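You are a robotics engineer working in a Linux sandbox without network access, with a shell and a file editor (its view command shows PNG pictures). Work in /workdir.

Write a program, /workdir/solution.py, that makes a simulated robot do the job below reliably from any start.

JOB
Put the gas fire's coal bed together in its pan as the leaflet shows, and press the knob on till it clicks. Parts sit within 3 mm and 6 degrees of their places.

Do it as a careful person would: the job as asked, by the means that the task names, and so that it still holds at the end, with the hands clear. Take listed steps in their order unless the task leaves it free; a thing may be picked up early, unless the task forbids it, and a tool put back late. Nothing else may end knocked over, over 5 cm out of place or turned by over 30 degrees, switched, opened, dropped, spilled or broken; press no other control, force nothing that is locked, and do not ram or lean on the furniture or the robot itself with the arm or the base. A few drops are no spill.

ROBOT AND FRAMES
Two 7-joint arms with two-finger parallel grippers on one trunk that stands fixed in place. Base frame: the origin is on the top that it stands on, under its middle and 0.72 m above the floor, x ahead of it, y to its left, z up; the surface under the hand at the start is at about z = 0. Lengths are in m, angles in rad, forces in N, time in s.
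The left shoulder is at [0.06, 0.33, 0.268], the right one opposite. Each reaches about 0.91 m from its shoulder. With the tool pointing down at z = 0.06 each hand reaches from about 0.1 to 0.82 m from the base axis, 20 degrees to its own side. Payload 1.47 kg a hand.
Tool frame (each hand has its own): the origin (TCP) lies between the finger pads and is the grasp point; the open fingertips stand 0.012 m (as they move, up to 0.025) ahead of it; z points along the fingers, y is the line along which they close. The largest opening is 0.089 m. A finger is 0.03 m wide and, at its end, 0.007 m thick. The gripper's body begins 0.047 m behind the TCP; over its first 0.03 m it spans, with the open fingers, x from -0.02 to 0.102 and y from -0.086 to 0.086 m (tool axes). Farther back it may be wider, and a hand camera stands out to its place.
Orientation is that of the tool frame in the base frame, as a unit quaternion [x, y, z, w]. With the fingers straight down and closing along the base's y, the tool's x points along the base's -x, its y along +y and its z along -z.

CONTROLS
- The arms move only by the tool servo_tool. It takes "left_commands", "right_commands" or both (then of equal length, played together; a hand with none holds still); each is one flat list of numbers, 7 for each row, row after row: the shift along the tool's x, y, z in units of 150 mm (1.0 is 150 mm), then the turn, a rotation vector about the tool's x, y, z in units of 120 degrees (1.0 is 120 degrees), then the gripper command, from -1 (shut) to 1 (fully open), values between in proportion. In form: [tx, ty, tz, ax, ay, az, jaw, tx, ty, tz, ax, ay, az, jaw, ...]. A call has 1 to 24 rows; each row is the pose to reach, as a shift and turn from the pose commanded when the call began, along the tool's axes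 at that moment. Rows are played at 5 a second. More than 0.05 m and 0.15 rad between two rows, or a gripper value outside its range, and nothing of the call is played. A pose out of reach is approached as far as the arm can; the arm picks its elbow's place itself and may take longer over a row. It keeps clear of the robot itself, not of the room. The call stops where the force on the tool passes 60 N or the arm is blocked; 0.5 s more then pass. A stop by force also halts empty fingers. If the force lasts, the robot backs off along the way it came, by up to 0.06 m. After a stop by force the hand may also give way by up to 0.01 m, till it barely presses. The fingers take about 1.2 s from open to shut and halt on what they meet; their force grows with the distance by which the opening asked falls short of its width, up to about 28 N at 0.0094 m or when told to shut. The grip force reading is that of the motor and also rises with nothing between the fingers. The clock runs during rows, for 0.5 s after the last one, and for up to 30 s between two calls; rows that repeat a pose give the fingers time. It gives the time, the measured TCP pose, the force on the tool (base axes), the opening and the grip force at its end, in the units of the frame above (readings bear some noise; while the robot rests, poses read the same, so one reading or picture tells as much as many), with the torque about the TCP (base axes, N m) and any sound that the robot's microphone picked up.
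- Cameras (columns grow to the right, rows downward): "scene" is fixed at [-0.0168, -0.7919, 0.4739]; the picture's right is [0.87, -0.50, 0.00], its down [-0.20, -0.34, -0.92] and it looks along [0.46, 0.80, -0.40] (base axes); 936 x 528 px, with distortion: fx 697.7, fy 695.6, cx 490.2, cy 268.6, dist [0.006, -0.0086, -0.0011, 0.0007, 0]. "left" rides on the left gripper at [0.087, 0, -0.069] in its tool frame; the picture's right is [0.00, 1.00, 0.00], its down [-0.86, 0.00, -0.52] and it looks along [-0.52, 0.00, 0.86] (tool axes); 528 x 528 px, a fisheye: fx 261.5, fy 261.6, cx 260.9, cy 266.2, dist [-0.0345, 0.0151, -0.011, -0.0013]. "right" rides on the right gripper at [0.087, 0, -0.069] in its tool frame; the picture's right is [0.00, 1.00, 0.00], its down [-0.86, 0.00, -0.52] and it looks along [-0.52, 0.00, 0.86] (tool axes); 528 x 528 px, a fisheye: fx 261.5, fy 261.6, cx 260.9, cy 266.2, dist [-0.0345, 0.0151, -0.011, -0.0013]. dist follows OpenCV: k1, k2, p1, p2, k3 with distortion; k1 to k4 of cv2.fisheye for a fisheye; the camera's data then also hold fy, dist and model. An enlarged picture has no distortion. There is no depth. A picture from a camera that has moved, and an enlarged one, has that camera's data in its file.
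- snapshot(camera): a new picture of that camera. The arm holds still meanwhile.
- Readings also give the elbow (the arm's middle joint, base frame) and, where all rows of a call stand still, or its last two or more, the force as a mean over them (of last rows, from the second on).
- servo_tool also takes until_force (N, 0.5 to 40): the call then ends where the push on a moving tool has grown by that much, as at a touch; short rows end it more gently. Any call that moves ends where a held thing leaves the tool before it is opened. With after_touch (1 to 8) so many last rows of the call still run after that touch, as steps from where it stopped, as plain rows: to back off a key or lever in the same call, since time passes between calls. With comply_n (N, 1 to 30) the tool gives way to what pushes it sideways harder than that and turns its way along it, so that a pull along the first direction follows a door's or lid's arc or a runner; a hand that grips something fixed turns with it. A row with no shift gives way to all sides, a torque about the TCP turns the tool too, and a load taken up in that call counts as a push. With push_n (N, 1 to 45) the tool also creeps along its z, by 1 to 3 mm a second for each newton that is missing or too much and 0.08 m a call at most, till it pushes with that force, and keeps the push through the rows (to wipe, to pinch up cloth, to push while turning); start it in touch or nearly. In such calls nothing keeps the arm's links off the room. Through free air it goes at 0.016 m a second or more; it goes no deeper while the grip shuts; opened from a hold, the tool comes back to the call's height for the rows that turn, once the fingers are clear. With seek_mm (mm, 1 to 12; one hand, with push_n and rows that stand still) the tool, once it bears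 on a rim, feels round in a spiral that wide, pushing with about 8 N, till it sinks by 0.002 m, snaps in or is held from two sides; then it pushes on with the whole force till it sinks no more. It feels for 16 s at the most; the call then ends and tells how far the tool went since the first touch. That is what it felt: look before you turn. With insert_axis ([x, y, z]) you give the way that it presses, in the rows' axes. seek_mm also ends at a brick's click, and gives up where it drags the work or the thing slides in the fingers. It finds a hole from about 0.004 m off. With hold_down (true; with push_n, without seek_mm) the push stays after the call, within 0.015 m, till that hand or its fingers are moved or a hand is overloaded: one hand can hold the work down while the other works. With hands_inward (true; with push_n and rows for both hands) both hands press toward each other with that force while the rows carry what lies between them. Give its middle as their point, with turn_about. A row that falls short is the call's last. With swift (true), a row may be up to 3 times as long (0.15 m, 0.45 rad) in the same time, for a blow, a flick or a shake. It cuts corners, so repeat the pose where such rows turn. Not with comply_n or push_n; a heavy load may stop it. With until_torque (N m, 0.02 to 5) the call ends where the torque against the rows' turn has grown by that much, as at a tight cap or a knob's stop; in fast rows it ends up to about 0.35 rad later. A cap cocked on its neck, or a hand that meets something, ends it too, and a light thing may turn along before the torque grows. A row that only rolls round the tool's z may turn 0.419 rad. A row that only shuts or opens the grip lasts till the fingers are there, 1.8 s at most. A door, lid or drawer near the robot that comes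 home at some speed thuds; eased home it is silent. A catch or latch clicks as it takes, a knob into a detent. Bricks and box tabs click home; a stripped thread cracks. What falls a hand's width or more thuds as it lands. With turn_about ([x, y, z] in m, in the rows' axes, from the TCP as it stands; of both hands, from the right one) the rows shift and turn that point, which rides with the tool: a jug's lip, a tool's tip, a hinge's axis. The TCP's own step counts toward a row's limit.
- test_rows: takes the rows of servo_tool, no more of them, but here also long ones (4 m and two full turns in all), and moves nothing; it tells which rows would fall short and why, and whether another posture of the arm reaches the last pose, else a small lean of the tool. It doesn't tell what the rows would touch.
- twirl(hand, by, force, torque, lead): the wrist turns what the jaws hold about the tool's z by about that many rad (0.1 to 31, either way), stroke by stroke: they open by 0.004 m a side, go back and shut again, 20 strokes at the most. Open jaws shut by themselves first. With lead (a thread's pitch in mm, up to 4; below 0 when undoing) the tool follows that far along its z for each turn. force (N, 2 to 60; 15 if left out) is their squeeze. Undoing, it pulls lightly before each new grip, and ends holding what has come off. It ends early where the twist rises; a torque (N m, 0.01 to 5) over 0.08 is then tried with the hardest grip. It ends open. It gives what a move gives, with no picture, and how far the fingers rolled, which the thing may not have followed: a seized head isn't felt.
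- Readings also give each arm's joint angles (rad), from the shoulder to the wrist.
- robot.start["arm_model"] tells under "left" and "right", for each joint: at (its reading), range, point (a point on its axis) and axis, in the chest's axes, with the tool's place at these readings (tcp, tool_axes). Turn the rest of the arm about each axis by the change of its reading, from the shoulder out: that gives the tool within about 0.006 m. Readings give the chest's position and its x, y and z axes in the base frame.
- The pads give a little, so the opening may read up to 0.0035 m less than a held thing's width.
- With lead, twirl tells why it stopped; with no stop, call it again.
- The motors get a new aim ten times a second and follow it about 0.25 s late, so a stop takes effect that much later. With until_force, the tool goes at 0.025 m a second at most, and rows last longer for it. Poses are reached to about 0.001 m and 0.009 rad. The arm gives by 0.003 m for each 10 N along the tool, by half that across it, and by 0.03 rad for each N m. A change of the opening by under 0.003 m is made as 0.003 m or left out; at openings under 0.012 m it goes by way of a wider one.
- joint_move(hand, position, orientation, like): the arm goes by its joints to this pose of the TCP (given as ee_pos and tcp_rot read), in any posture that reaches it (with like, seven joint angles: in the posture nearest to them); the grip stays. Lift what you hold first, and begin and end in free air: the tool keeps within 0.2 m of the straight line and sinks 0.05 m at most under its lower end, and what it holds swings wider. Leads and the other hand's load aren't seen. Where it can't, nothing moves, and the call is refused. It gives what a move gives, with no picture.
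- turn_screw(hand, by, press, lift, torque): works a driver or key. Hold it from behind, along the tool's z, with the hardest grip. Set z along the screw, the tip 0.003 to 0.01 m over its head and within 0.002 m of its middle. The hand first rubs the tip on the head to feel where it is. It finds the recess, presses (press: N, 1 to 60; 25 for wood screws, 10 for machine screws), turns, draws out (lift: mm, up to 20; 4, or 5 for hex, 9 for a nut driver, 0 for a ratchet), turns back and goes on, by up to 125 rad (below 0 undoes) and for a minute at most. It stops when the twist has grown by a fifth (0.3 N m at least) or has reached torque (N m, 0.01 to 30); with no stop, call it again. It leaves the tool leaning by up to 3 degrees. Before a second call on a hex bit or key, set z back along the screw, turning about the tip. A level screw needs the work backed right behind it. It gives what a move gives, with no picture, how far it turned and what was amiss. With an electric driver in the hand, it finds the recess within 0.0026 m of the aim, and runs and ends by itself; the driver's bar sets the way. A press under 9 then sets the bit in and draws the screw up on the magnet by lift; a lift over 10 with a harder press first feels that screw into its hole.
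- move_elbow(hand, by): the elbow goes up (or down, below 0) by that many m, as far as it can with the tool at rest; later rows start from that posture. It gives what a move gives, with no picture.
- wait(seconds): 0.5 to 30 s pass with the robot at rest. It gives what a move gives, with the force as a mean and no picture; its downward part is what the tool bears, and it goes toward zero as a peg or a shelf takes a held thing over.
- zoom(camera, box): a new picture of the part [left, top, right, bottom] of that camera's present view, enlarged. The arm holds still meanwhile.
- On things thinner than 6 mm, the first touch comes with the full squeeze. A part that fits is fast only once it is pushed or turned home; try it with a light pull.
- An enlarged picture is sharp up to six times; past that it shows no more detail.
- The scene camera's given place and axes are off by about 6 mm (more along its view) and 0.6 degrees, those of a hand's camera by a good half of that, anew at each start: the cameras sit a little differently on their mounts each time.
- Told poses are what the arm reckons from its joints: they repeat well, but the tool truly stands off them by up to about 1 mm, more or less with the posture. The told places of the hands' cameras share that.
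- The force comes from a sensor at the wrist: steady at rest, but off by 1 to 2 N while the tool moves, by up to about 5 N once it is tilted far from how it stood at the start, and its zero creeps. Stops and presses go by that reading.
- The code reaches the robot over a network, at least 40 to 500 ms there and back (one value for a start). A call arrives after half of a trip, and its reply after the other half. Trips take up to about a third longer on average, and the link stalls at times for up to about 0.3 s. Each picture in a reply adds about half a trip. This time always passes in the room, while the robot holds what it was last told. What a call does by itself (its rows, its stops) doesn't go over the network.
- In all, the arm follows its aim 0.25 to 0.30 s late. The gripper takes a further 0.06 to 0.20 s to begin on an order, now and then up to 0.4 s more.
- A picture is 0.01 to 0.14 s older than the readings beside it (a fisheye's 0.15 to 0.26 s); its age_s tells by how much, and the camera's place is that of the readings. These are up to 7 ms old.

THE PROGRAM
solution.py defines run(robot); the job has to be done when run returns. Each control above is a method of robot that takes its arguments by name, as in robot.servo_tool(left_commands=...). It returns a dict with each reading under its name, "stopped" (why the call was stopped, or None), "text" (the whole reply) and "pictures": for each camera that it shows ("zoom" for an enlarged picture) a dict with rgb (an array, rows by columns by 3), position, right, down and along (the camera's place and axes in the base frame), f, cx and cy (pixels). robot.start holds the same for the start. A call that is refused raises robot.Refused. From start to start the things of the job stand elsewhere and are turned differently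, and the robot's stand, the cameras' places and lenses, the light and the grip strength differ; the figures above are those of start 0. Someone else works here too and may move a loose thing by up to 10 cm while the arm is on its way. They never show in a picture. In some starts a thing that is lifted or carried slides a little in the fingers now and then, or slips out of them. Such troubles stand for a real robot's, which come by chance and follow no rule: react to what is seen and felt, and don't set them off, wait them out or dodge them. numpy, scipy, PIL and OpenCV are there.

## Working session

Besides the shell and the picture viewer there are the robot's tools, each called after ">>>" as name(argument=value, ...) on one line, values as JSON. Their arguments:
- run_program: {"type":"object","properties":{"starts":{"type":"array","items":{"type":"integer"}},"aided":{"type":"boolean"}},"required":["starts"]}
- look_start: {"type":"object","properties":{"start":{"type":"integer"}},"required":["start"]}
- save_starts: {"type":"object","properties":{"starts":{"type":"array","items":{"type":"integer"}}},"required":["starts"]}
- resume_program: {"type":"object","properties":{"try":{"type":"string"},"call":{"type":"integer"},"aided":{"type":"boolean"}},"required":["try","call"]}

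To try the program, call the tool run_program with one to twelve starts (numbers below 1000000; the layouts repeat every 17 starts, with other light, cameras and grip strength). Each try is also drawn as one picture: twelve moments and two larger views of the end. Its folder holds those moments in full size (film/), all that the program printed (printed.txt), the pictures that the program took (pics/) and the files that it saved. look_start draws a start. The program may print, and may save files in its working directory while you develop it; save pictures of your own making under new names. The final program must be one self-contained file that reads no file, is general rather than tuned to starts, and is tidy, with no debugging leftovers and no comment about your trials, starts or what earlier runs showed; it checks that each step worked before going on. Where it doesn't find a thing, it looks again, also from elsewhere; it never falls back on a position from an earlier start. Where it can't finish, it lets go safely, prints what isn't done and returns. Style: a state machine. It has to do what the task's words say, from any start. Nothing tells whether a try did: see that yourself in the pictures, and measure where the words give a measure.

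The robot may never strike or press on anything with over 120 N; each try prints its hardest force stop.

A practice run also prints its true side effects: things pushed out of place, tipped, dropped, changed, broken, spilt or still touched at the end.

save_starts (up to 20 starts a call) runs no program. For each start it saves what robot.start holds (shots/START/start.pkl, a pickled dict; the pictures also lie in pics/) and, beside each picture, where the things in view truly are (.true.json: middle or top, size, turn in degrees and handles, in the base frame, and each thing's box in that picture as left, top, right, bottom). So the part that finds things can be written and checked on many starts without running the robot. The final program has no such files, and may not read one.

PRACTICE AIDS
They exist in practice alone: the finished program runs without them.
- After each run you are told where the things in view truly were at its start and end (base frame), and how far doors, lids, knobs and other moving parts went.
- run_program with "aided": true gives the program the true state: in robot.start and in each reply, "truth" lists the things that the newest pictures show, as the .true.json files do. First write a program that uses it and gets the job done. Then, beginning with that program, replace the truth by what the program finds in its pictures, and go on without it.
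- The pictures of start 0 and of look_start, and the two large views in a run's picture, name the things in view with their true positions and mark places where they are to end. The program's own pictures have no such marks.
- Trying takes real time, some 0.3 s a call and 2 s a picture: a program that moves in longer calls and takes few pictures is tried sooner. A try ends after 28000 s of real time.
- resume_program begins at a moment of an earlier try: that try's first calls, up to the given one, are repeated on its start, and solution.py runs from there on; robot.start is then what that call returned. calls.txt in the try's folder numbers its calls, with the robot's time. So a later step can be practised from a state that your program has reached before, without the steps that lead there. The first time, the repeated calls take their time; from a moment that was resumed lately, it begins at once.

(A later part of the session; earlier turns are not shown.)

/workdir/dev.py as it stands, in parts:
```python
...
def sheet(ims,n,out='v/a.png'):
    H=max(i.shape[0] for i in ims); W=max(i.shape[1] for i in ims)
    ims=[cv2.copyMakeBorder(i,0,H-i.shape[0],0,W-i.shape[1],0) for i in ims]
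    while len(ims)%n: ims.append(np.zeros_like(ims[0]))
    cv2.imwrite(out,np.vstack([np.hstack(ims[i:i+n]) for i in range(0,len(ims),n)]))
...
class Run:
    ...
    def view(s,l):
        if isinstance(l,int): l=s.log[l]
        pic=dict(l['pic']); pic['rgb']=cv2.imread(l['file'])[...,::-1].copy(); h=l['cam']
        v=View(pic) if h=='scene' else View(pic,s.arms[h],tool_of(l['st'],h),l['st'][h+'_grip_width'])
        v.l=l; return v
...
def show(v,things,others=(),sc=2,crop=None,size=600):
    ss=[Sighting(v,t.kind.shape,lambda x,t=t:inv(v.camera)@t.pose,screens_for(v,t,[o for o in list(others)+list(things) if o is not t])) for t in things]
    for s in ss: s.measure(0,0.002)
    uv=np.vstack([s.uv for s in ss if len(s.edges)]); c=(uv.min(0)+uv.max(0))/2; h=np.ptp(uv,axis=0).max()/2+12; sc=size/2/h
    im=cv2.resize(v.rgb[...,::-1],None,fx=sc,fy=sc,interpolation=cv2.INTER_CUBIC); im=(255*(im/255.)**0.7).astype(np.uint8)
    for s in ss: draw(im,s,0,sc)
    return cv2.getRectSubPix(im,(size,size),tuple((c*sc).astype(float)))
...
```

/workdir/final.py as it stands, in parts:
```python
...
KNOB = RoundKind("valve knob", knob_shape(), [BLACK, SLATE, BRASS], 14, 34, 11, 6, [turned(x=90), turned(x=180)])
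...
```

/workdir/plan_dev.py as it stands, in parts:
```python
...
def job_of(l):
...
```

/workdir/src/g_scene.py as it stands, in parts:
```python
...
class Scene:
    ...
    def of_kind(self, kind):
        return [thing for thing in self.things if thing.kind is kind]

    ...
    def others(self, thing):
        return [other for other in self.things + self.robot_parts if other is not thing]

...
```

>>> run_program(starts=[115,128,129,130,131,133,134,135,136,137,138,139], aided=true)

```text
start 115: the program ran to its end; ended at 912 s after 474 calls; force stops 0; side effects: none; picture: runs/020_start115/film.png
truly, at the start (base frame, m): burner pan middle [0.347, 0.287, 0.019], turned -85.0 degrees; burner plaque middle [0.258, 0.529, 0.003], turned 3.0 degrees; coal support middle [0.358, 0.668, 0.015], turned 5.0 degrees; moulded coal middle [0.545, 0.064, 0.011], turned -105.0 degrees; moulded coal middle [0.564, -0.014, 0.011], turned -30.0 degrees; moulded coal middle [0.537, -0.112, 0.011], turned 91.0 degrees; side cheek middle [0.15, -0.052, 0.048], turned -55.0 degrees; side cheek middle [0.184, -0.101, 0.048], turned -55.0 degrees; brass fret middle [0.412, -0.059, 0.035], turned -86.0 degrees; valve knob middle [0.155, 0.34, 0.001], turned -180.0 degrees; fret stand middle [0.412, -0.059, 0.001], turned -86.0 degrees; verandah post middle [0.368, 0.888, 0.069], turned -88.0 degrees; short pine tree middle [0.444, 0.877, 0.066], turned -88.0 degrees; verandah post middle [0.365, 0.958, 0.069], turned -88.0 degrees; gas fire leaflet middle [0.576, 0.358, 0.123], turned -89.0 degrees; cheek rack middle [0.167, -0.077, 0.001], turned -55.0 degrees
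truly, at the end (base frame, m): burner pan middle [0.347, 0.287, 0.019], turned -85.0 degrees; burner plaque middle [0.332, 0.256, 0.027], turned -85.0 degrees; coal support middle [0.391, 0.261, 0.039], turned -85.0 degrees; moulded coal middle [0.391, 0.261, 0.077], turned -84.0 degrees; moulded coal middle [0.385, 0.324, 0.077], turned -85.0 degrees; moulded coal middle [0.398, 0.196, 0.077], turned -82.0 degrees; side cheek middle [0.376, 0.137, 0.058], turned -85.0 degrees; side cheek middle [0.354, 0.379, 0.058], turned -85.0 degrees; brass fret middle [0.284, 0.251, 0.045], turned -85.0 degrees; valve knob middle [0.288, 0.43, 0.045], turned -172.0 degrees; cedar slat middle [0.356, -0.583, 0.067], turned -88.0 degrees; cedar slat middle [0.401, -0.581, 0.067], turned -88.0 degrees; cedar slat middle [0.446, -0.58, 0.067], turned -88.0 degrees; cedar slat middle [0.491, -0.578, 0.067], turned -88.0 degrees; slat rack middle [0.446, -0.58, 0.004], turned -88.0 degrees; cedar slat middle [0.536, -0.576, 0.067], turned -88.0 degrees
The coal bed is laid and the knob has clicked on.

start 128: the program ran to its end; ended at 937 s after 675 calls; force stops 0; side effects: none; picture: runs/020_start128/film.png
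truly, at the start (base frame, m): burner pan middle [0.295, 0.32, 0.027], turned -66.0 degrees; burner plaque middle [0.164, 0.521, 0.011], turned 13.0 degrees; coal support middle [0.091, 0.615, 0.023], turned -12.0 degrees; moulded coal middle [0.422, 0.108, 0.019], turned -66.0 degrees; moulded coal middle [0.452, 0.021, 0.019], turned -12.0 degrees; moulded coal middle [0.542, -0.074, 0.019], turned 100.0 degrees; side cheek middle [0.144, -0.073, 0.056], turned -97.0 degrees; side cheek middle [0.137, -0.133, 0.056], turned -97.0 degrees; brass fret middle [0.361, -0.019, 0.042], turned -70.0 degrees; valve knob middle [0.111, 0.416, 0.009], turned -153.0 degrees; fret stand middle [0.361, -0.019, 0.009], turned -70.0 degrees; verandah post middle [0.166, 0.885, 0.077], turned -77.0 degrees; short pine tree middle [0.242, 0.887, 0.073], turned -77.0 degrees; verandah post middle [0.15, 0.954, 0.077], turned -77.0 degrees; gas fire leaflet middle [0.529, 0.353, 0.13], turned -79.0 degrees; fretwork beam middle [0.087, 0.939, 0.028], turned -77.0 degrees
truly, at the end (base frame, m): burner pan middle [0.295, 0.32, 0.027], turned -66.0 degrees; burner plaque middle [0.291, 0.286, 0.035], turned -66.0 degrees; coal support middle [0.346, 0.309, 0.047], turned 114.0 degrees; moulded coal middle [0.346, 0.31, 0.085], turned -67.0 degrees; moulded coal middle [0.319, 0.367, 0.085], turned -65.0 degrees; moulded coal middle [0.371, 0.25, 0.085], turned -67.0 degrees; side cheek middle [0.273, 0.41, 0.066], turned -66.0 degrees; side cheek middle [0.371, 0.188, 0.066], turned -66.0 degrees; brass fret middle [0.247, 0.265, 0.052], turned -66.0 degrees; valve knob middle [0.194, 0.436, 0.054], turned -126.0 degrees; cedar slat middle [0.416, -0.565, 0.074], turned -77.0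 degrees; cedar slat middle [0.459, -0.555, 0.074], turned -77.0 degrees; cedar slat middle [0.503, -0.545, 0.074], turned -77.0 degrees; short pine tree middle [0.242, 0.887, 0.073], turned -77.0 degrees; verandah post middle [0.166, 0.885, 0.077], turned -77.0 degrees; cedar slat middle [0.547, -0.535, 0.074], turned -77.0 degrees
Not finished: the knob did not click. Not in place: nothing. The knob has not clicked on.

start 129: the program ran to its end; ended at 1085 s after 597 calls; force stops 0; side effects: none; picture: runs/020_start129/film.png
truly, at the start (base frame, m): burner pan middle [0.392, 0.279, 0.02], turned -91.0 degrees; burner plaque middle [0.413, 0.51, 0.004], turned -1.0 degrees; coal support middle [0.392, 0.611, 0.016], turned -13.0 degrees; moulded coal middle [0.54, 0.039, 0.012], turned -107.0 degrees; moulded coal middle [0.589, -0.067, 0.012], turned 11.0 degrees; moulded coal middle [0.497, -0.197, 0.012], turned 35.0 degrees; side cheek middle [0.246, -0.058, 0.049], turned -82.0 degrees; side cheek middle [0.254, -0.117, 0.049], turned -82.0 degrees; brass fret middle [0.386, -0.095, 0.035], turned -94.0 degrees; valve knob middle [0.173, 0.389, 0.002], turned 151.0 degrees; gas fire leaflet middle [0.623, 0.292, 0.123], turned -95.0 degrees; fret stand middle [0.386, -0.095, 0.002], turned -94.0 degrees; cheek rack middle [0.25, -0.088, 0.002], turned -82.0 degrees
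truly, at the end (base frame, m): burner pan middle [0.392, 0.279, 0.02], turned -91.0 degrees; burner plaque middle [0.374, 0.249, 0.028], turned -91.0 degrees; coal support middle [0.434, 0.248, 0.04], turned -92.0 degrees; moulded coal middle [0.435, 0.312, 0.078], turned -90.0 degrees; moulded coal middle [0.434, 0.247, 0.078], turned -91.0 degrees; moulded coal middle [0.431, 0.185, 0.078], turned -91.0 degrees; side cheek middle [0.411, 0.37, 0.059], turned -91.0 degrees; side cheek middle [0.405, 0.127, 0.059], turned -91.0 degrees; brass fret middle [0.325, 0.25, 0.045], turned -91.0 degrees; valve knob middle [0.351, 0.428, 0.046], turned 151.0 degrees; cedar slat middle [0.282, -0.605, 0.067], turned -95.0 degrees; cedar slat middle [0.327, -0.609, 0.067], turned -95.0 degrees; cedar slat middle [0.371, -0.613, 0.067], turned -95.0 degrees; cedar slat middle [0.416, -0.617, 0.067], turned -95.0 degrees; cedar slat middle [0.461, -0.621, 0.067], turned -95.0 degrees; slat rack middle [0.371, -0.613, 0.005], turned -95.0 degrees
The coal bed is laid and the knob has clicked on.

start 130: the program ran to its end; ended at 813 s after 550 calls; force stops 0; side effects: none; picture: runs/020_start130/film.png
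truly, at the start (base frame, m): burner pan middle [0.38, 0.182, 0.02], turned -87.0 degrees; burner plaque middle [0.297, 0.425, 0.004], turned -6.0 degrees; coal support middle [0.256, 0.527, 0.016], turned 1.0 degrees; moulded coal middle [0.48, -0.079, 0.012], turned -98.0 degrees; moulded coal middle [0.421, -0.147, 0.012], turned -10.0 degrees; moulded coal middle [0.505, -0.243, 0.012], turned 38.0 degrees; side cheek middle [0.089, -0.1, 0.049], turned -87.0 degrees; side cheek middle [0.092, -0.16, 0.049], turned -87.0 degrees; brass fret middle [0.346, -0.146, 0.035], turned -96.0 degrees; valve knob middle [0.235, 0.245, 0.002], turned 179.0 degrees; fret stand middle [0.346, -0.146, 0.002], turned -96.0 degrees; gas fire leaflet middle [0.619, 0.167, 0.124], turned -95.0 degrees; cheek rack middle [0.091, -0.13, 0.002], turned -87.0 degrees
truly, at the end (base frame, m): burner pan middle [0.381, 0.182, 0.02], turned -88.0 degrees; burner plaque middle [0.364, 0.151, 0.028], turned -88.0 degrees; coal support middle [0.424, 0.154, 0.04], turned -88.0 degrees; moulded coal middle [0.424, 0.153, 0.078], turned -88.0 degrees; moulded coal middle [0.422, 0.219, 0.078], turned -87.0 degrees; moulded coal middle [0.426, 0.091, 0.078], turned -86.0 degrees; side cheek middle [0.393, 0.274, 0.059], turned -88.0 degrees; side cheek middle [0.403, 0.031, 0.059], turned -88.0 degrees; brass fret middle [0.316, 0.149, 0.045], turned -88.0 degrees; valve knob middle [0.33, 0.328, 0.046], turned -22.0 degrees; cedar slat middle [0.211, -0.675, 0.068], turned -96.0 degrees; cedar slat middle [0.256, -0.68, 0.068], turned -96.0 degrees; cedar slat middle [0.301, -0.685, 0.068], turned -96.0 degrees; cedar slat middle [0.346, -0.69, 0.068], turned -96.0 degrees; cedar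 slat middle [0.39, -0.695, 0.068], turned -96.0 degrees; slat rack middle [0.301, -0.685, 0.005], turned -96.0 degrees
The coal bed is laid and the knob has clicked on.

start 131: the program ran to its end; ended at 808 s after 481 calls; force stops 0; side effects: none; picture: runs/020_start131/film.png
truly, at the start (base frame, m): burner pan middle [0.335, 0.28, 0.02], turned -99.0 degrees; burner plaque middle [0.248, 0.502, 0.004], turned 6.0 degrees; coal support middle [0.266, 0.573, 0.016], turned 1.0 degrees; moulded coal middle [0.473, 0.027, 0.012], turned -79.0 degrees; moulded coal middle [0.437, -0.044, 0.012], turned 9.0 degrees; moulded coal middle [0.482, -0.123, 0.012], turned 32.0 degrees; side cheek middle [0.122, -0.158, 0.049], turned -83.0 degrees; side cheek middle [0.129, -0.217, 0.049], turned -83.0 degrees; brass fret middle [0.358, -0.111, 0.035], turned -81.0 degrees; valve knob middle [0.103, 0.409, 0.002], turned 158.0 degrees; verandah post middle [0.292, 0.857, 0.07], turned -86.0 degrees; fretwork beam middle [0.221, 0.922, 0.021], turned -86.0 degrees; verandah post middle [0.286, 0.927, 0.07], turned -86.0 degrees; fret stand middle [0.358, -0.111, 0.002], turned -81.0 degrees; short pine tree middle [0.367, 0.847, 0.066], turned -86.0 degrees; post rack middle [0.296, 0.927, 0.004], turned -86.0 degrees
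truly, at the end (base frame, m): burner pan middle [0.336, 0.28, 0.02], turned -99.0 degrees; burner plaque middle [0.314, 0.253, 0.028], turned -99.0 degrees; coal support middle [0.373, 0.244, 0.04], turned -99.0 degrees; moulded coal middle [0.382, 0.307, 0.078], turned -100.0 degrees; moulded coal middle [0.373, 0.243, 0.078], turned -96.0 degrees; moulded coal middle [0.363, 0.182, 0.078], turned -98.0 degrees; side cheek middle [0.366, 0.367, 0.059], turned -99.0 degrees; side cheek middle [0.327, 0.127, 0.059], turned -99.0 degrees; brass fret middle [0.266, 0.26, 0.045], turned -99.0 degrees; valve knob middle [0.103, 0.409, 0.002], turned 158.0 degrees; cedar slat middle [0.326, -0.615, 0.067], turned -86.0 degrees; cedar slat middle [0.371, -0.611, 0.067], turned -86.0 degrees; cedar slat middle [0.416, -0.608, 0.067], turned -86.0 degrees; cedar slat middle [0.461, -0.605, 0.067], turned -86.0 degrees; slat rack middle [0.416, -0.608, 0.005], turned -86.0 degrees; verandah post middle [0.292, 0.857, 0.07], turned -86.0 degrees
Not finished: there is no way to take the valve knob to its place. Not in place: valve knob. The knob has not clicked on.

start 133: the program ran to its end; ended at 792 s after 503 calls; force stops 0; side effects: none; picture: runs/020_start133/film.png
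truly, at the start (base frame, m): burner pan middle [0.426, 0.06, 0.028], turned -87.0 degrees; burner plaque middle [0.305, 0.298, 0.012], turned -10.0 degrees; coal support middle [0.278, 0.416, 0.024], turned -21.0 degrees; moulded coal middle [0.523, -0.199, 0.02], turned -96.0 degrees; moulded coal middle [0.469, -0.266, 0.02], turned -24.0 degrees; moulded coal middle [0.566, -0.329, 0.02], turned 48.0 degrees; side cheek middle [0.259, -0.352, 0.057], turned -101.0 degrees; side cheek middle [0.248, -0.411, 0.057], turned -101.0 degrees; brass fret middle [0.387, -0.271, 0.044], turned -95.0 degrees; valve knob middle [0.229, 0.164, 0.01], turned 153.0 degrees; fret stand middle [0.387, -0.271, 0.01], turned -95.0 degrees; gas fire leaflet middle [0.646, 0.042, 0.132], turned -94.0 degrees; cheek rack middle [0.253, -0.381, 0.01], turned -101.0 degrees
truly, at the end (base frame, m): burner pan middle [0.426, 0.06, 0.028], turned -87.0 degrees; burner plaque middle [0.41, 0.029, 0.036], turned -87.0 degrees; coal support middle [0.47, 0.033, 0.048], turned -87.0 degrees; moulded coal middle [0.467, 0.096, 0.086], turned -85.0 degrees; moulded coal middle [0.469, 0.033, 0.086], turned -87.0 degrees; moulded coal middle [0.473, -0.031, 0.086], turned -90.0 degrees; side cheek middle [0.45, -0.09, 0.067], turned -87.0 degrees; side cheek middle [0.437, 0.153, 0.067], turned -87.0 degrees; brass fret middle [0.361, 0.027, 0.054], turned -87.0 degrees; valve knob middle [0.373, 0.205, 0.054], turned -153.0 degrees; cedar slat middle [0.274, -0.803, 0.076], turned -94.0 degrees; cedar slat middle [0.319, -0.807, 0.076], turned -94.0 degrees; verandah post middle [0.452, 0.658, 0.078], turned -94.0 degrees; cedar slat middle [0.364, -0.81, 0.076], turned -94.0 degrees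; fretwork beam middle [0.392, 0.732, 0.029], turned -94.0 degrees; verandah post middle [0.457, 0.727, 0.078], turned -94.0 degrees
The coal bed is laid and the knob has clicked on.

start 134: the program ran to its end; ended at 1146 s after 571 calls; force stops 0; side effects: none; picture: runs/020_start134/film.png
truly, at the start (base frame, m): burner pan middle [0.347, 0.107, 0.025], turned -91.0 degrees; burner plaque middle [0.283, 0.363, 0.009], turned 2.0 degrees; coal support middle [0.356, 0.472, 0.021], turned 3.0 degrees; moulded coal middle [0.478, -0.109, 0.017], turned -103.0 degrees; moulded coal middle [0.575, -0.159, 0.017], turned -49.0 degrees; moulded coal middle [0.473, -0.313, 0.017], turned 83.0 degrees; side cheek middle [0.313, -0.384, 0.054], turned -87.0 degrees; side cheek middle [0.316, -0.444, 0.054], turned -87.0 degrees; brass fret middle [0.359, -0.214, 0.041], turned -94.0 degrees; valve knob middle [0.212, 0.231, 0.007], turned -177.0 degrees; gas fire leaflet middle [0.608, 0.158, 0.129], turned -94.0 degrees; fret stand middle [0.359, -0.214, 0.007], turned -94.0 degrees; cheek rack middle [0.315, -0.414, 0.007], turned -87.0 degrees
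truly, at the end (base frame, m): burner pan middle [0.347, 0.107, 0.025], turned -91.0 degrees; burner plaque middle [0.329, 0.076, 0.033], turned -91.0 degrees; coal support middle [0.388, 0.077, 0.045], turned -91.0 degrees; moulded coal middle [0.388, 0.076, 0.083], turned -90.0 degrees; moulded coal middle [0.387, 0.013, 0.083], turned -92.0 degrees; moulded coal middle [0.389, 0.14, 0.083], turned -90.0 degrees; side cheek middle [0.363, 0.198, 0.064], turned -91.0 degrees; side cheek middle [0.361, -0.045, 0.064], turned -91.0 degrees; brass fret middle [0.28, 0.077, 0.051], turned -91.0 degrees; valve knob middle [0.304, 0.255, 0.051], turned 143.0 degrees; cedar slat middle [0.256, -0.775, 0.073], turned -93.0 degrees; cedar slat middle [0.301, -0.777, 0.073], turned -93.0 degrees; verandah post middle [0.41, 0.689, 0.075], turned -93.0 degrees; cedar slat middle [0.346, -0.78, 0.073], turned -93.0 degrees; cedar slat middle [0.391, -0.782, 0.073], turned -93.0 degrees; verandah post middle [0.414, 0.759, 0.075], turned -93.0 degrees
The coal bed is laid and the knob has clicked on.

start 135: the program ran to its end; ended at 639 s after 420 calls; force stops 0; side effects: none; picture: runs/020_start135/film.png
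truly, at the start (base frame, m): burner pan middle [0.38, 0.289, 0.02], turned -97.0 degrees; burner plaque middle [0.28, 0.535, 0.004], turned -4.0 degrees; coal support middle [0.304, 0.664, 0.016], turned 35.0 degrees; moulded coal middle [0.497, 0.058, 0.013], turned -83.0 degrees; moulded coal middle [0.501, -0.008, 0.013], turned 2.0 degrees; moulded coal middle [0.506, -0.098, 0.013], turned 81.0 degrees; side cheek middle [0.209, -0.028, 0.049], turned -120.0 degrees; side cheek middle [0.179, -0.08, 0.049], turned -120.0 degrees; brass fret middle [0.379, -0.07, 0.036], turned -90.0 degrees; valve knob middle [0.217, 0.306, 0.002], turned -140.0 degrees; fret stand middle [0.379, -0.07, 0.002], turned -90.0 degrees; gas fire leaflet middle [0.624, 0.332, 0.124], turned -90.0 degrees; cheek rack middle [0.194, -0.054, 0.002], turned -120.0 degrees
truly, at the end (base frame, m): burner pan middle [0.38, 0.289, 0.02], turned -97.0 degrees; burner plaque middle [0.359, 0.262, 0.028], turned -97.0 degrees; coal support middle [0.418, 0.254, 0.04], turned -97.0 degrees; moulded coal middle [0.418, 0.255, 0.079], turned -98.0 degrees; moulded coal middle [0.426, 0.318, 0.079], turned -98.0 degrees; moulded coal middle [0.409, 0.19, 0.079], turned -98.0 degrees; side cheek middle [0.407, 0.378, 0.059], turned -98.0 degrees; side cheek middle [0.377, 0.137, 0.059], turned -98.0 degrees; brass fret middle [0.311, 0.268, 0.046], turned -97.0 degrees; valve knob middle [0.354, 0.442, 0.046], turned -162.0 degrees; cedar slat middle [0.323, -0.584, 0.068], turned -90.0 degrees; cedar slat middle [0.368, -0.584, 0.068], turned -90.0 degrees; cedar slat middle [0.413, -0.584, 0.068], turned -90.0 degrees; cedar slat middle [0.458, -0.584, 0.068], turned -90.0 degrees;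 slat rack middle [0.413, -0.584, 0.005], turned -90.0 degrees; cedar slat middle [0.503, -0.584, 0.068], turned -90.0 degrees
The coal bed is laid and the knob has clicked on.

start 136: the program ran to its end; ended at 1037 s after 615 calls; force stops 0; side effects: none; picture: runs/020_start136/film.png
truly, at the start (base frame, m): burner pan middle [0.352, 0.175, 0.029], turned -90.0 degrees; burner plaque middle [0.28, 0.391, 0.013], turned 5.0 degrees; coal support middle [0.326, 0.517, 0.025], turned 1.0 degrees; moulded coal middle [0.554, 0.003, 0.021], turned -82.0 degrees; moulded coal middle [0.515, -0.075, 0.021], turned 14.0 degrees; moulded coal middle [0.612, -0.206, 0.021], turned 86.0 degrees; side cheek middle [0.28, -0.318, 0.058], turned -66.0 degrees; side cheek middle [0.304, -0.373, 0.058], turned -66.0 degrees; brass fret middle [0.405, -0.153, 0.044], turned -83.0 degrees; valve knob middle [0.161, 0.267, 0.011], turned -156.0 degrees; fret stand middle [0.405, -0.153, 0.011], turned -83.0 degrees; gas fire leaflet middle [0.576, 0.269, 0.132], turned -81.0 degrees; cheek rack middle [0.292, -0.346, 0.011], turned -66.0 degrees
truly, at the end (base frame, m): burner pan middle [0.352, 0.175, 0.029], turned -90.0 degrees; burner plaque middle [0.334, 0.146, 0.037], turned -90.0 degrees; coal support middle [0.394, 0.144, 0.049], turned -90.0 degrees; moulded coal middle [0.394, 0.081, 0.087], turned -89.0 degrees; moulded coal middle [0.394, 0.144, 0.087], turned -88.0 degrees; moulded coal middle [0.395, 0.207, 0.087], turned -87.0 degrees; side cheek middle [0.369, 0.267, 0.068], turned -90.0 degrees; side cheek middle [0.367, 0.023, 0.068], turned -90.0 degrees; brass fret middle [0.286, 0.146, 0.054], turned -90.0 degrees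; valve knob middle [0.308, 0.323, 0.055], turned -49.0 degrees; short pine tree middle [0.358, 0.753, 0.075], turned -82.0 degrees; cedar slat middle [0.4, -0.709, 0.076], turned -82.0 degrees; cedar slat middle [0.445, -0.703, 0.076], turned -82.0 degrees; cedar slat middle [0.489, -0.698, 0.076], turned -82.0 degrees; cheek rack middle [0.292, -0.346, 0.011], turned -66.0 degrees; post rack middle [0.282, 0.828, 0.013], turned -82.0 degrees
The coal bed is laid and the knob has clicked on.

start 137: the program ran to its end; ended at 883 s after 576 calls; force stops 0; side effects: none; picture: runs/020_start137/film.png
truly, at the start (base frame, m): burner pan middle [0.394, 0.24, 0.021], turned -96.0 degrees; burner plaque middle [0.462, 0.488, 0.005], turned -4.0 degrees; coal support middle [0.416, 0.583, 0.017], turned -17.0 degrees; moulded coal middle [0.486, -0.014, 0.013], turned -101.0 degrees; moulded coal middle [0.464, -0.09, 0.013], turned -9.0 degrees; moulded coal middle [0.474, -0.184, 0.013], turned 65.0 degrees; side cheek middle [0.161, -0.084, 0.05], turned -122.0 degrees; side cheek middle [0.129, -0.135, 0.05], turned -122.0 degrees; brass fret middle [0.387, -0.089, 0.036], turned -100.0 degrees; valve knob middle [0.197, 0.348, 0.003], turned 150.0 degrees; fret stand middle [0.387, -0.089, 0.003], turned -100.0 degrees; gas fire leaflet middle [0.66, 0.131, 0.124], turned -100.0 degrees; cheek rack middle [0.145, -0.11, 0.003], turned -122.0 degrees
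truly, at the end (base frame, m): burner pan middle [0.394, 0.24, 0.021], turned -96.0 degrees; burner plaque middle [0.373, 0.212, 0.029], turned -96.0 degrees; coal support middle [0.433, 0.207, 0.041], turned -96.0 degrees; moulded coal middle [0.433, 0.206, 0.079], turned -95.0 degrees; moulded coal middle [0.44, 0.27, 0.079], turned -94.0 degrees; moulded coal middle [0.427, 0.142, 0.079], turned -93.0 degrees; side cheek middle [0.42, 0.33, 0.06], turned -96.0 degrees; side cheek middle [0.395, 0.087, 0.06], turned -96.0 degrees; brass fret middle [0.325, 0.217, 0.046], turned -96.0 degrees; valve knob middle [0.364, 0.392, 0.047], turned 160.0 degrees; cedar slat middle [0.237, -0.618, 0.069], turned -99.0 degrees; cedar slat middle [0.281, -0.625, 0.069], turned -99.0 degrees; cedar slat middle [0.326, -0.632, 0.069], turned -99.0 degrees; cedar slat middle [0.37, -0.639, 0.069], turned -99.0 degrees; cedar slat middle [0.415, -0.646, 0.069], turned -99.0 degrees; slat rack middle [0.326, -0.632, 0.006], turned -99.0 degrees
The coal bed is laid and the knob has clicked on.

start 138: the program ran to its end; ended at 812 s after 545 calls; force stops 0; side effects: none; picture: runs/020_start138/film.png
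truly, at the start (base frame, m): burner pan middle [0.371, 0.121, 0.021], turned -81.0 degrees; burner plaque middle [0.297, 0.357, 0.005], turned 21.0 degrees; coal support middle [0.243, 0.451, 0.017], turned 13.0 degrees; moulded coal middle [0.552, -0.107, 0.013], turned -82.0 degrees; moulded coal middle [0.513, -0.193, 0.013], turned -4.0 degrees; moulded coal middle [0.57, -0.259, 0.013], turned 26.0 degrees; side cheek middle [0.251, -0.376, 0.05], turned -62.0 degrees; side cheek middle [0.279, -0.429, 0.05], turned -62.0 degrees; brass fret middle [0.43, -0.232, 0.036], turned -79.0 degrees; valve knob middle [0.198, 0.258, 0.003], turned -148.0 degrees; gas fire leaflet middle [0.591, 0.162, 0.124], turned -89.0 degrees; fret stand middle [0.43, -0.232, 0.003], turned -79.0 degrees; cheek rack middle [0.265, -0.403, 0.003], turned -62.0 degrees
truly, at the end (base frame, m): burner pan middle [0.371, 0.121, 0.021], turned -81.0 degrees; burner plaque middle [0.358, 0.089, 0.029], turned -81.0 degrees; coal support middle [0.417, 0.098, 0.041], turned -81.0 degrees; moulded coal middle [0.408, 0.161, 0.079], turned -81.0 degrees; moulded coal middle [0.417, 0.098, 0.079], turned -81.0 degrees; moulded coal middle [0.427, 0.036, 0.079], turned -81.0 degrees; side cheek middle [0.373, 0.214, 0.06], turned -81.0 degrees; side cheek middle [0.41, -0.026, 0.06], turned -81.0 degrees; brass fret middle [0.31, 0.081, 0.046], turned -81.0 degrees; verandah post middle [0.32, 0.712, 0.071], turned -83.0 degrees; short pine tree middle [0.397, 0.706, 0.067], turned -83.0 degrees; verandah post middle [0.311, 0.781, 0.071], turned -83.0 degrees; cheek rack middle [0.265, -0.403, 0.003], turned -62.0 degrees; cedar slat middle [0.433, -0.756, 0.069], turned -83.0 degrees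; sale sign middle [0.386, 0.791, 0.037], turned -83.0 degrees; post rack middle [0.321, 0.782, 0.005], turned -83.0 degrees
The coal bed is laid and the knob has clicked on.

start 139: the program ran to its end; ended at 850 s after 539 calls; force stops 0; side effects: none; picture: runs/020_start139/film.png
truly, at the start (base frame, m): burner pan middle [0.336, 0.118, 0.024], turned -97.0 degrees; burner plaque middle [0.326, 0.341, 0.008], turned -7.0 degrees; coal support middle [0.216, 0.455, 0.02], turned 6.0 degrees; moulded coal middle [0.481, -0.138, 0.016], turned -84.0 degrees; moulded coal middle [0.501, -0.218, 0.016], turned -1.0 degrees; moulded coal middle [0.517, -0.32, 0.016], turned 34.0 degrees; side cheek middle [0.204, -0.36, 0.053], turned -113.0 degrees; side cheek middle [0.18, -0.415, 0.053], turned -113.0 degrees; brass fret middle [0.343, -0.238, 0.04], turned -100.0 degrees; valve knob middle [0.214, 0.267, 0.006], turned -169.0 degrees; fret stand middle [0.343, -0.238, 0.006], turned -100.0 degrees; gas fire leaflet middle [0.598, 0.126, 0.128], turned -89.0 degrees; cheek rack middle [0.192, -0.388, 0.006], turned -113.0 degrees
truly, at the end (base frame, m): burner pan middle [0.337, 0.118, 0.024], turned -98.0 degrees; burner plaque middle [0.315, 0.09, 0.032], turned -98.0 degrees; coal support middle [0.374, 0.082, 0.044], turned -98.0 degrees; moulded coal middle [0.375, 0.083, 0.082], turned -96.0 degrees; moulded coal middle [0.382, 0.145, 0.082], turned -98.0 degrees; moulded coal middle [0.365, 0.019, 0.082], turned -97.0 degrees; side cheek middle [0.332, -0.035, 0.063], turned -98.0 degrees; side cheek middle [0.365, 0.207, 0.063], turned -98.0 degrees; brass fret middle [0.267, 0.096, 0.05], turned -98.0 degrees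; valve knob middle [0.312, 0.27, 0.05], turned 158.0 degrees; cedar slat middle [0.217, -0.756, 0.072], turned -96.0 degrees; cedar slat middle [0.262, -0.76, 0.072], turned -96.0 degrees; cedar slat middle [0.306, -0.765, 0.072], turned -96.0 degrees; cedar slat middle [0.351, -0.769, 0.072], turned -96.0 degrees; verandah post middle [0.439, 0.699, 0.074], turned -96.0 degrees; cedar slat middle [0.396, -0.774, 0.072], turned -96.0 degrees
The coal bed is laid and the knob has clicked on.
```

```bash
cd /workdir; python rep.py 020 | cut -c1-200
```

```text
== 020_start115 END ok calls 474 pics 94 t 911 cpu 120  {'grasp': 9, 'insert': 12, 'press': 1}
   insert valve knob | -> release miss 3
== 020_start128 END the knob did not click calls 675 pics 136 t 937 cpu 120  {'grasp': 9, 'insert': 10, 'press': 5}
   calibrate call 36 | travel failed right [ 0.36 0.75 0.34 0.01 -0. 1.3 ] [ 0.61 1.37 0.24 -0.3 0.05 -1.67] call 44
   take_stock call 70 | closer cheek rack 0.57 at [ 141. -103. 7.] lean 0 err [-0.5 0.2 -1.5] tilt 0/0 dyaw -0 call 78
   align moulded coal | held 0.81 slid [ 1.6 0.2 -2.3] [ 1.5 -1.4 -2.6] err [ 1.3 -0.3 0.3] tilt 1/4 dyaw -1
   align moulded coal | held 0.80 slid [ 2.6 0.1 -1.6] [1.2 2.5 1.7] err [ 0.3 1.3 -0.6] tilt 1/6 dyaw 0
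== 020_start129 END ok calls 597 pics 125 t 1085 cpu 121  {'grasp': 10, 'insert': 13, 'locate': 1, 'press': 1}
   take_stock call 67 | closer fret stand 0.36 at [413. 513. -16.] lean 0 call 84
   take_stock call 67 | closer side cheek 0.78 at [247. -58. 48.] lean 1 err [ 0.8 0.1 -0.8] tilt 1/0 dyaw -0 call 118
   grasp side cheek | TAKE FAILED left 0.0336
   align side cheek | held 0.86 slid [ 3.4 -0.1 -6.3] [-0.4 -1.6 -0.1] err [ 1.5 -0.3 4.4] tilt 2/0 dyaw -0
   align moulded coal | held 0.86 slid [1.3 0.2 0.8] [0.1 2.6 1. ] err [ 0.2 -0.6 -1.3] tilt 1/4 dyaw 0
   insert valve knob | -> release miss 3
== 020_start130 END ok calls 550 pics 97 t 813 cpu 128  {'grasp': 9, 'insert': 9, 'press': 1}
   take_stock call 67 | closer cheek rack 0.45 at [298. 772. -5.] lean 0 call 76
   take_stock call 67 | travel failed left [ 0.47 1.2 0.15 0. -0. -1.2 ] [ 0.45 -1.53 0.17 -0.25 0.16 1. ] call 86
   take_stock call 67 | travel failed left [ 0.47 1.2 0.15 0. -0. -1.2 ] [ 0.46 -1.49 0.23 -0.25 0.17 0.97] call 95
   take_stock call 67 | travel failed left [ 0.47 1.2 0.15 0. -0. -1.2 ] [ 0.44 -1.51 0.17 -0.13 0.27 0.46] call 104
   take_stock call 67 | closer cheek rack 0.51 at [ 90. -131. 1.] lean 0 err [-1. -1. -1.2] tilt 0/0 dyaw -0 call 115
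   take_stock call 67 | closer cheek rack 0.41 at [339. 372. -5.] lean 0 call 127
== 020_start131 END there is no way to take the valve knob to its place calls 481 pics 88 t 808 cpu 130  {'grasp': 8, 'insert': 9, 'look_again': 1}
   find_pan call 8 | HUNT leaflet leaflet 0.44 at [571. 291. 115.] lean 0
   calibrate call 62 | travel failed right [ 0.3 -1. 0.34 0. -0. -0. ] [ 0.62 1.31 0.23 -0.29 0.05 -1.68] call 74
   take_stock call 101 | travel failed right [ 0.3 -1. 0.34 0. 0. -0. ] [ 0.17 1.73 0.16 -0.23 0.19 -2.25] call 127
   take_stock call 101 | travel failed right [ 0.3 -1. 0.34 0. 0. -0. ] [ 0.18 1.8 0.22 -0.22 0.21 -2.33] call 127
   take_stock call 101 | travel failed right [ 0.13 1.03 0.26 -0. 0.3 0.02] [ 0.17 1.73 0.16 -0.23 0.19 -2.25] call 132
   take_stock call 101 | travel failed right [ 0.13 1.03 0.26 -0. 0.3 0.02] [ 0.18 1.8 0.22 -0.22 0.21 -2.33] call 132
   approach coal suppor | recheck False err [-65.6 -21.1 -3.1] tilt 0/0 dyaw 0
   approach coal suppor | TRUTH [([0.332, 0.594, 0.016], [0.2, 0.05, 0.05], 1.0, 0)]
   look_again coal supp | HUNT coal support coal support 0.92 at [332. 593. 14.] lean 0 err [ 0.2 -1. -1.8] tilt 0/0 dyaw -0
== 020_start133 END ok calls 503 pics 102 t 792 cpu 112  {'grasp': 10, 'insert': 9, 'locate': 1, 'press': 1}
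   take_stock call 66 | closer side cheek 0.52 at [ 259. -351. 57.] lean 1 err [-0.4 0.6 0.1] tilt 1/0 dyaw 1 call 99
   take_stock call 66 | closer side cheek 0.53 at [ 247. -410. 57.] lean 1 err [-0.7 0.6 0.3] tilt 1/0 dyaw 0 call 112
   put_back side cheek | STOPPED call 220 stopped in row 13 (right hand): the force on the tool changed by as much as was asked; the commanded
   locate side cheek | closer side cheek 0.52 at [ 257. -352. 57.] lean 1 err [-1. 0.2 0.5] tilt 1/0 dyaw -0 call 235
   check side cheek | sits True side cheek 0.47 [-0.9 2.2 1.3] 1.6 deg err [-0.1 -0.8 0.7] tilt 2/0 dyaw -0
   check side cheek | sits True side cheek 0.45 [-0.4 3.2 5.6] 1.7 deg err [ 1. -0.1 4.4] tilt 2/0 dyaw -0
== 020_start134 END ok calls 571 pics 115 t 1146 cpu 126  {'grasp': 11, 'insert': 9, 'locate': 2, 'press': 1}
   take_stock call 66 | closer cheek rack 0.50 at [ 314. -413. 6.] lean 0 err [-1. 0.9 -0.6] tilt 0/0 dyaw -0 call 77
   take_stock call 66 | closer cheek rack 0.44 at [318. 398. 6.] lean 0 call 88
   take_stock call 66 | closer cheek rack 0.43 at [ 324. -403. 6.] lean 0 err [ 9.1 10.8 -0.6] tilt 0/0 dyaw 90 call 98
   take_stock call 66 | closer side cheek 0.66 at [ 311. -383. 56.] lean 2 err [-2.5 0.9 2.3] tilt 2/0 dyaw -0 call 120
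   take_stock call 66 | closer side cheek 0.66 at [ 314. -443. 55.] lean 2 err [-1.8 0.9 1.3] tilt 2/0 dyaw -0 call 132
   take_stock call 66 | closer brass fret 0.65 at [ 357. -215. 39.] lean 4 err [-2. -1.2 -2.1] tilt 4/0 dyaw -0 call 145
   grasp brass fret | TAKE FAILED right 0.03
   put_back brass fret | STOPPED call 332 stopped in row 12 (right hand): the force on the tool changed by as much as was asked; the commanded
   locate brass fret | closer brass fret 0.70 at [ 358. -212. 39.] lean 1 err [-1. 0.5 -2. ] tilt 1/0 dyaw -1 call 346
== 020_start135 END ok calls 420 pics 86 t 639 cpu 118  {'grasp': 9, 'insert': 9, 'press': 1}
== 020_start136 END ok calls 615 pics 123 t 1037 cpu 227  {'grasp': 9, 'insert': 16, 'press': 1}
   take_stock call 66 | closer cheek rack 0.53 at [ 292. -346. 10.] lean 0 err [ 0.3 0.3 -0.7] tilt 0/0 dyaw 0 call 78
   take_stock call 66 | closer side cheek 0.46 at [ 303. -373. 55.] lean 0 err [-0.7 -0.3 -2.9] tilt 0/0 dyaw 0 call 116
   take_stock call 66 | closer side cheek 0.58 at [ 279. -319. 57.] lean 0 err [-0.8 -0.9 -1. ] tilt 0/0 dyaw 0 call 129
   take_stock call 66 | closer side cheek 0.18 at [ 613. -724. 60.] lean 0 err [ 309.5 -350.9 2. ] tilt 0/0 dyaw 114 call 141
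   take_stock call 66 | closer side cheek 0.19 at [ 613. -724. 73.] lean 4 err [ 308.8 -351.4 14.7] tilt 4/0 dyaw 113 call 153
   take_stock call 66 | closer brass fret 0.53 at [ 405. -152. 42.] lean 0 err [ 0.4 0.6 -2.5] tilt 0/0 dyaw 0 call 166
   take_stock call 66 | closer side cheek 0.59 at [ 305. -373. 58.] lean 1 err [ 0.5 -0.3 -0.2] tilt 1/0 dyaw -0 call 200
   take_stock call 66 | HUNT side cheek side cheek 0.59 at [ 305. -373. 58.] lean 1 err [ 0.5 -0.3 -0.2] tilt 1/0 dyaw -0
   align side cheek | held 0.84 slid [ 3.6 0.3 -4.5] [ 0.4 -1.4 0.1] err [1.8 0.2 4.1] tilt 2/0 dyaw -1
   lift brass fret | held 0.65 slid [ 0.6 0. -4.3] [0.3 1.1 0.1] err [ 0.5 -0.1 -4.4] tilt 1/0 dyaw 0
   align moulded coal | held 0.81 slid [ 2.6 -0.6 0.2] [ 0.2 -2.2 0.2] err [ 0.2 -0.4 -0.3] tilt 0/3 dyaw -1
   insert valve knob | -> release miss 7
== 020_start137 END ok calls 576 pics 120 t 883 cpu 135  {'grasp': 10, 'insert': 14, 'locate': 1, 'set_down': 1, 'press': 1}
   take_stock call 67 | closer side cheek 0.71 at [158. -83. 51.] lean 3 err [-2.9 0.7 0.6] tilt 3/0 dyaw -0 call 95
   take_stock call 67 | closer brass fret 0.56 at [386. -90. 35.] lean 0 err [-1. -0.6 -1.4] tilt 0/0 dyaw 0 call 124
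   align brass fret | held 0.64 slid [0.2 0. 4.4] [0.3 1.4 0. ] err [-0.1 0. -6.6] tilt 3/1 dyaw -0
   align brass fret | held 0.86 slid [ -1.7 -0.1 -21. ] [-0. 20.2 -0.1] err [ -1.6 -14.8 13. ] tilt 19/2 dyaw 0
   align brass fret | pan False 0.00 err [-0.4 1. -0.5] tilt 0/0 dyaw 0
   carry brass fret | GOAL table 44.0 yaw 126 tilt 0
   locate brass fret | closer brass fret 0.54 at [390. 555. 29.] lean 0 err [1. 0.1 0.9] tilt 0/0 dyaw -0 call 305
   lift brass fret | held 0.69 slid [ 1.1 -0.1 4.2] [0.1 0.9 0.2] err [-0.8 -0.5 -4.4] tilt 1/0 dyaw -1
   align brass fret | held 0.66 slid [ 1.6 -0.1 6.2] [ 0.1 1. -0.1] err [ 0.3 0.2 -5.8] tilt 1/0 dyaw 0
   align brass fret | held 0.71 slid [1.8 0.1 6.4] [0.2 1.1 0.1] err [ 0.1 -0.2 -6.2] tilt 0/1 dyaw 0
   align moulded coal | held 0.77 slid [0.1 0.3 1.7] [0.3 3.4 0.6] err [-0.1 -1.8 -1.4] tilt 0/4 dyaw -2
   insert valve knob | -> release miss 4
== 020_start138 END ok calls 545 pics 106 t 812 cpu 130  {'grasp': 11, 'insert': 9, 'look_again': 1, 'locate': 2, 'press': 1}
   take_stock call 66 | closer cheek rack 0.59 at [ 265. -403. 2.] lean 0 err [ 0.1 0.3 -1.4] tilt 0/0 dyaw -0 call 77
   take_stock call 66 | closer side cheek 0.73 at [ 279. -429. 50.] lean 1 err [ 0.3 -0.4 0.4] tilt 1/0 dyaw -0 call 90
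   put_back side cheek | STOPPED call 196 stopped in row 12 (right hand): the force on the tool changed by as much as was asked; the commanded
   put_back side cheek | STOPPED call 224 stopped in row 7 (right hand): the force on the tool changed by as much as was asked; the commanded
   grasp moulded coal | recheck False err [-84. -14.4 -1.3] tilt 0/0 dyaw 1
   grasp moulded coal | TAKE FAILED right 0.0657
   locate moulded coal | closer moulded coal 0.04 at [ 521. -191. 21.] lean 105 err [-76.2 -13.5 7.7] tilt 105/0 dyaw 78 call 328
   locate moulded coal | TRUTH [([0.552, -0.107, 0.013], [0.047, 0.047, 0.042], -82.0, 0), ([0.597, -0.178, 0.013], [0.047, 0.047, 0.042], -5.0, 0), ([0.57, -0.259, 0.013], [0.047, 0.04
   look_again moulded c | HUNT moulded coal moulded coal 0.96 at [ 598. -179. 12.] lean 0 err [ 0.4 -0.5 -1.3] tilt 0/0 dyaw -0
   approach moulded coa | travel failed left [ 0.6 -0.57 0.34 0. -0. -0.87] [ 0.66 -0.73 0.1 0. -0. -0.96] call 385
   lift moulded coal | held 0.84 slid [ 0.8 -0.3 -2.2] [-1.1 -2.8 1.5] err [1.1 0.4 0.1] tilt 3/0 dyaw -1
== 020_start139 END ok calls 539 pics 104 t 850 cpu 112  {'grasp': 10, 'insert': 12, 'locate': 1, 'press': 1}
   grasp brass fret | TAKE FAILED right 0.0304
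   insert valve knob | -> release miss 3
```

```bash
cd /workdir && grep -n -A22 "CHOSE valve" runs/020_start128/dev.txt | cut -c1-170; grep -n "HEARD\|^press" runs/020_start128/dev.txt; grep -h "HEARD" runs/020*/dev.txt | cut -c1-80; sed -n 1,3p runs/020_start128/calls.txt | cut -c1-300
```

```text
213:CHOSE valve knob left step 8 cost 4.9 lean 25 width 0.034 open 0.054
214-approach valve knob call 414 t 614 cpu 101
215-    recheck True err [-2.1 -1.5 -1.4] tilt 0/0 dyaw -64
216-grasp valve knob call 419 t 622 cpu 101
217-    recheck True err [-1.1 -0.9 -1.4] tilt 0/0 dyaw -65
218-lift valve knob call 424 t 628 cpu 101
219-    held 0.85 slid [-0.2 -0.3  0.1] [-0.  -0.1 -0.6] err [-2.  -1.1 -1.7] tilt 1/0 dyaw -63
220-carry valve knob call 427 t 631 cpu 102
221-    GOAL seat 1.0 yaw -120 tilt 0
222-align valve knob call 429 t 636 cpu 102
223-    held 0.87 slid [0.1 0.  0.2] [-0.3 -0.4  1.1] err [-1.1 -2.6 -1.5] tilt 1/1 dyaw -65
224-    pan True 0.70 err [ 0.1 -1.  -2.2] tilt 0/0 dyaw -0
225-    held 0.87 slid [ 0.3 -0.   0.2] [-0.2  0.1  0.8] err [-0.4 -2.2 -1.8] tilt 0/0 dyaw -64
226-    pan True 0.50 err [ 0.2 -1.3 -2.3] tilt 0/0 dyaw -0
227-insert valve knob call 435 t 641 cpu 102
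228-    -> align miss 1
229-align valve knob call 438 t 644 cpu 102
230-    held 0.85 slid [ 0.   0.  -0.2] [-0.3 -0.2  0.8] err [-1.1 -2.1 -1.9] tilt 0/1 dyaw -64
231-    pan True 0.55 err [ 0.4 -1.7 -2.4] tilt 0/0 dyaw -0
232-insert valve knob call 441 t 646 cpu 103
233-    -> release miss 1
234-check valve knob call 445 t 652 cpu 103
235-    pan True 0.67 err [ 0.3 -0.5 -1.6] tilt 0/0 dyaw -0
237:press valve knob call 449 t 658 cpu 103
267:press valve knob call 505 t 727 cpu 107
297:press valve knob call 561 t 795 cpu 111
327:press valve knob call 617 t 864 cpu 116
357:press valve knob call 673 t 932 cpu 120
      HEARD snap call 426
      HEARD snap call 546
      HEARD snap call 491
      HEARD snap call 455
      HEARD snap call 523
      HEARD snap call 372
      HEARD snap call 567
      HEARD snap call 528
      HEARD snap call 501
      HEARD snap call 495
1 1.3 s servo_tool
2 2.5 s servo_tool
3 2.6 s test_rows
```

```bash
cd /workdir && sed -n 236,268p runs/020_start128/dev.txt | cut -c1-170; sed -n 449,458p runs/020_start128/calls.txt; grep -n "sits.*knob" runs/020_start128/dev.txt; cat > t24.py <<'E'
from plan_dev import *
R=Run('020_start128'); ims=[]
for i,l in enumerate(R.log[:-1]):
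    if l['n'] in (441,449,505,561,673):
        job,sc,cur=job_of(R.log[i+1]); R.arms={a.name:a for a in job.arms}; v=R.view(l)
        k=sc.of_kind(KNOB)[0]
        ims.append(show(v,[k],sc.others(k),size=400)); print(l['n'],[(t['centre'],t['foot_top_z'],t['tilt']) for t in l['truth'] if t['name'] in('valve knob','burner pan')])
sheet(ims,4)
E
python t24.py
```

```text
    sits True valve knob 0.94 [-0.3 -1.  -0.2] 0.0 deg err [ 0.8  0.5 -2.3] tilt 0/0 dyaw -62
press valve knob call 449 t 658 cpu 103
inspect call 456 t 672 cpu 103
    pan True 0.52 err [ 0.4 -0.5 -1.5] tilt 0/0 dyaw -0
    pan True 0.74 err [-1.  -0.8 -0.6] tilt 0/0 dyaw -0
    sits True burner plaque 0.85 [-1.2  1.1 -0.1] 0.1 deg err [-0.3  0.1 -0.4] tilt 0/0 dyaw -0
    pan True 0.65 err [-0.3 -0.3 -0.8] tilt 0/0 dyaw -0
      holes -0.6 lean 1 views 1
      holes 0.0 lean 89 views 1
      holes 0.0 lean 179 views 1
      holes 0.0 lean 91 views 1
    pan True 0.58 err [-0.3 -0.2  0.3] tilt 0/0 dyaw -0
      holes 0.0 lean 0 views 2
      holes 0.0 lean 90 views 2
      holes 0.0 lean 180 views 2
      holes 0.0 lean 90 views 2
    sits True coal support 0.85 [ 0.3 -0.8 -1.5] 0.1 deg err [-0.9 -0.2 -0.9] tilt 0/0 dyaw -0
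    pan True 0.56 err [-1.2 -0.3 -2.1] tilt 0/0 dyaw -0
    sits True side cheek 0.77 [ 0.3  0.5 -0.5] 0.2 deg err [-1.   0.1 -2.2] tilt 0/0 dyaw -0
    pan True 0.81 err [ 0.3  0.1 -1.3] tilt 0/0 dyaw -0
    sits True side cheek 0.72 [-0.   0.3 -0.6] 0.1 deg err [ 0.6 -0.5 -1.5] tilt 0/0 dyaw -0
    pan True 0.62 err [-0.3 -0.8 -2.1] tilt 0/0 dyaw -0
    sits True brass fret 0.61 [ 0.9  0.2 -0.4] 0.1 deg err [-0.2 -1.1 -1.5] tilt 0/0 dyaw 0
    pan True 0.63 err [ 0.1 -0.2  0.2] tilt 0/0 dyaw -0
    sits True moulded coal 0.80 [-0.1  0.  -0.5] 0.0 deg err [ 0.1 -0.5  0.3] tilt 0/0 dyaw 0
    pan True 0.66 err [ 0.3  0.3 -0.9] tilt 0/0 dyaw -0
    sits True moulded coal 0.85 [ 1.  -1.4  0.1] 0.0 deg err [ 0.6 -0.1 -0.3] tilt 0/0 dyaw -1
    pan True 0.80 err [0.3 0.6 0.9] tilt 0/0 dyaw -0
    sits True moulded coal 0.75 [ 1.2 -1.2 -0.8] 0.0 deg err [0.6 0.1 0.6] tilt 0/0 dyaw 0
    pan True 0.74 err [ 0.2 -0.2 -1.9] tilt 0/0 dyaw -0
    sits True valve knob 0.91 [-0.   0.5 -0.3] 0.0 deg err [ 0.5  0.6 -2.7] tilt 0/0 dyaw -62
press valve knob call 505 t 727 cpu 107
inspect call 512 t 741 cpu 107
449 658.0 s snapshot
450 658.5 s test_rows
451 663.2 s servo_tool
452 664.0 s servo_tool
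453 664.8 s servo_tool
454 667.0 s servo_tool
455 670.6 s servo_tool
456 671.6 s servo_tool
457 671.8 s test_rows
458 675.3 s servo_tool
236:    sits True valve knob 0.94 [-0.3 -1.  -0.2] 0.0 deg err [ 0.8  0.5 -2.3] tilt 0/0 dyaw -62
266:    sits True valve knob 0.91 [-0.   0.5 -0.3] 0.0 deg err [ 0.5  0.6 -2.7] tilt 0/0 dyaw -62
296:    sits True valve knob 0.90 [-0.2  0.3 -0.3] 0.0 deg err [ 0.4  0.8 -3.1] tilt 0/0 dyaw -61
326:    sits True valve knob 0.91 [-0.2  0.3 -0.3] 0.0 deg err [ 0.6  0.9 -3. ] tilt 0/0 dyaw -61
356:    sits True valve knob 0.91 [-0.1  0.4 -0.4] 0.0 deg err [ 0.6  0.7 -2.9] tilt 0/0 dyaw -60
449 [([0.295, 0.32, 0.027], [-0.002, 0.056], 0), ([0.194, 0.437, 0.054], [0.043, 0.065], 0)]
505 [([0.295, 0.32, 0.027], [-0.002, 0.056], 0), ([0.194, 0.436, 0.054], [0.043, 0.065], 0)]
561 [([0.295, 0.32, 0.027], [-0.002, 0.056], 0), ([0.194, 0.436, 0.054], [0.043, 0.065], 0)]
```

```bash
cd /workdir && cp solution.py /tmp/sol_keep.py && cat > solution.py <<'E'
def run(robot):
    def p(tag,r): print(tag,r['left_ee_pos'],r['left_tcp_rot'],r['left_wrist_force'],r['left_ft_torque'],r['left_grip_width'],r.get('heard'),r.get('stopped'))
    p('start',robot.start)
    r=robot.servo_tool(left_commands=[0,0,0,0,0,0,-1]*15,push_n=45); p('push',r); print(r['text'][:300])
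    r=robot.servo_tool(left_commands=[0,0,0,0,0,0,-1]*24,push_n=45); p('push',r)
    robot.snapshot(camera='left'); robot.snapshot(camera='scene')
    for i in range(3):
        r=robot.servo_tool(left_commands=[0,0,0.001/0.15,0,0,0,-1]*3); p('deeper',r)
        if r.get('heard') or r['stopped']: break
E
```

```text
(no output)
```

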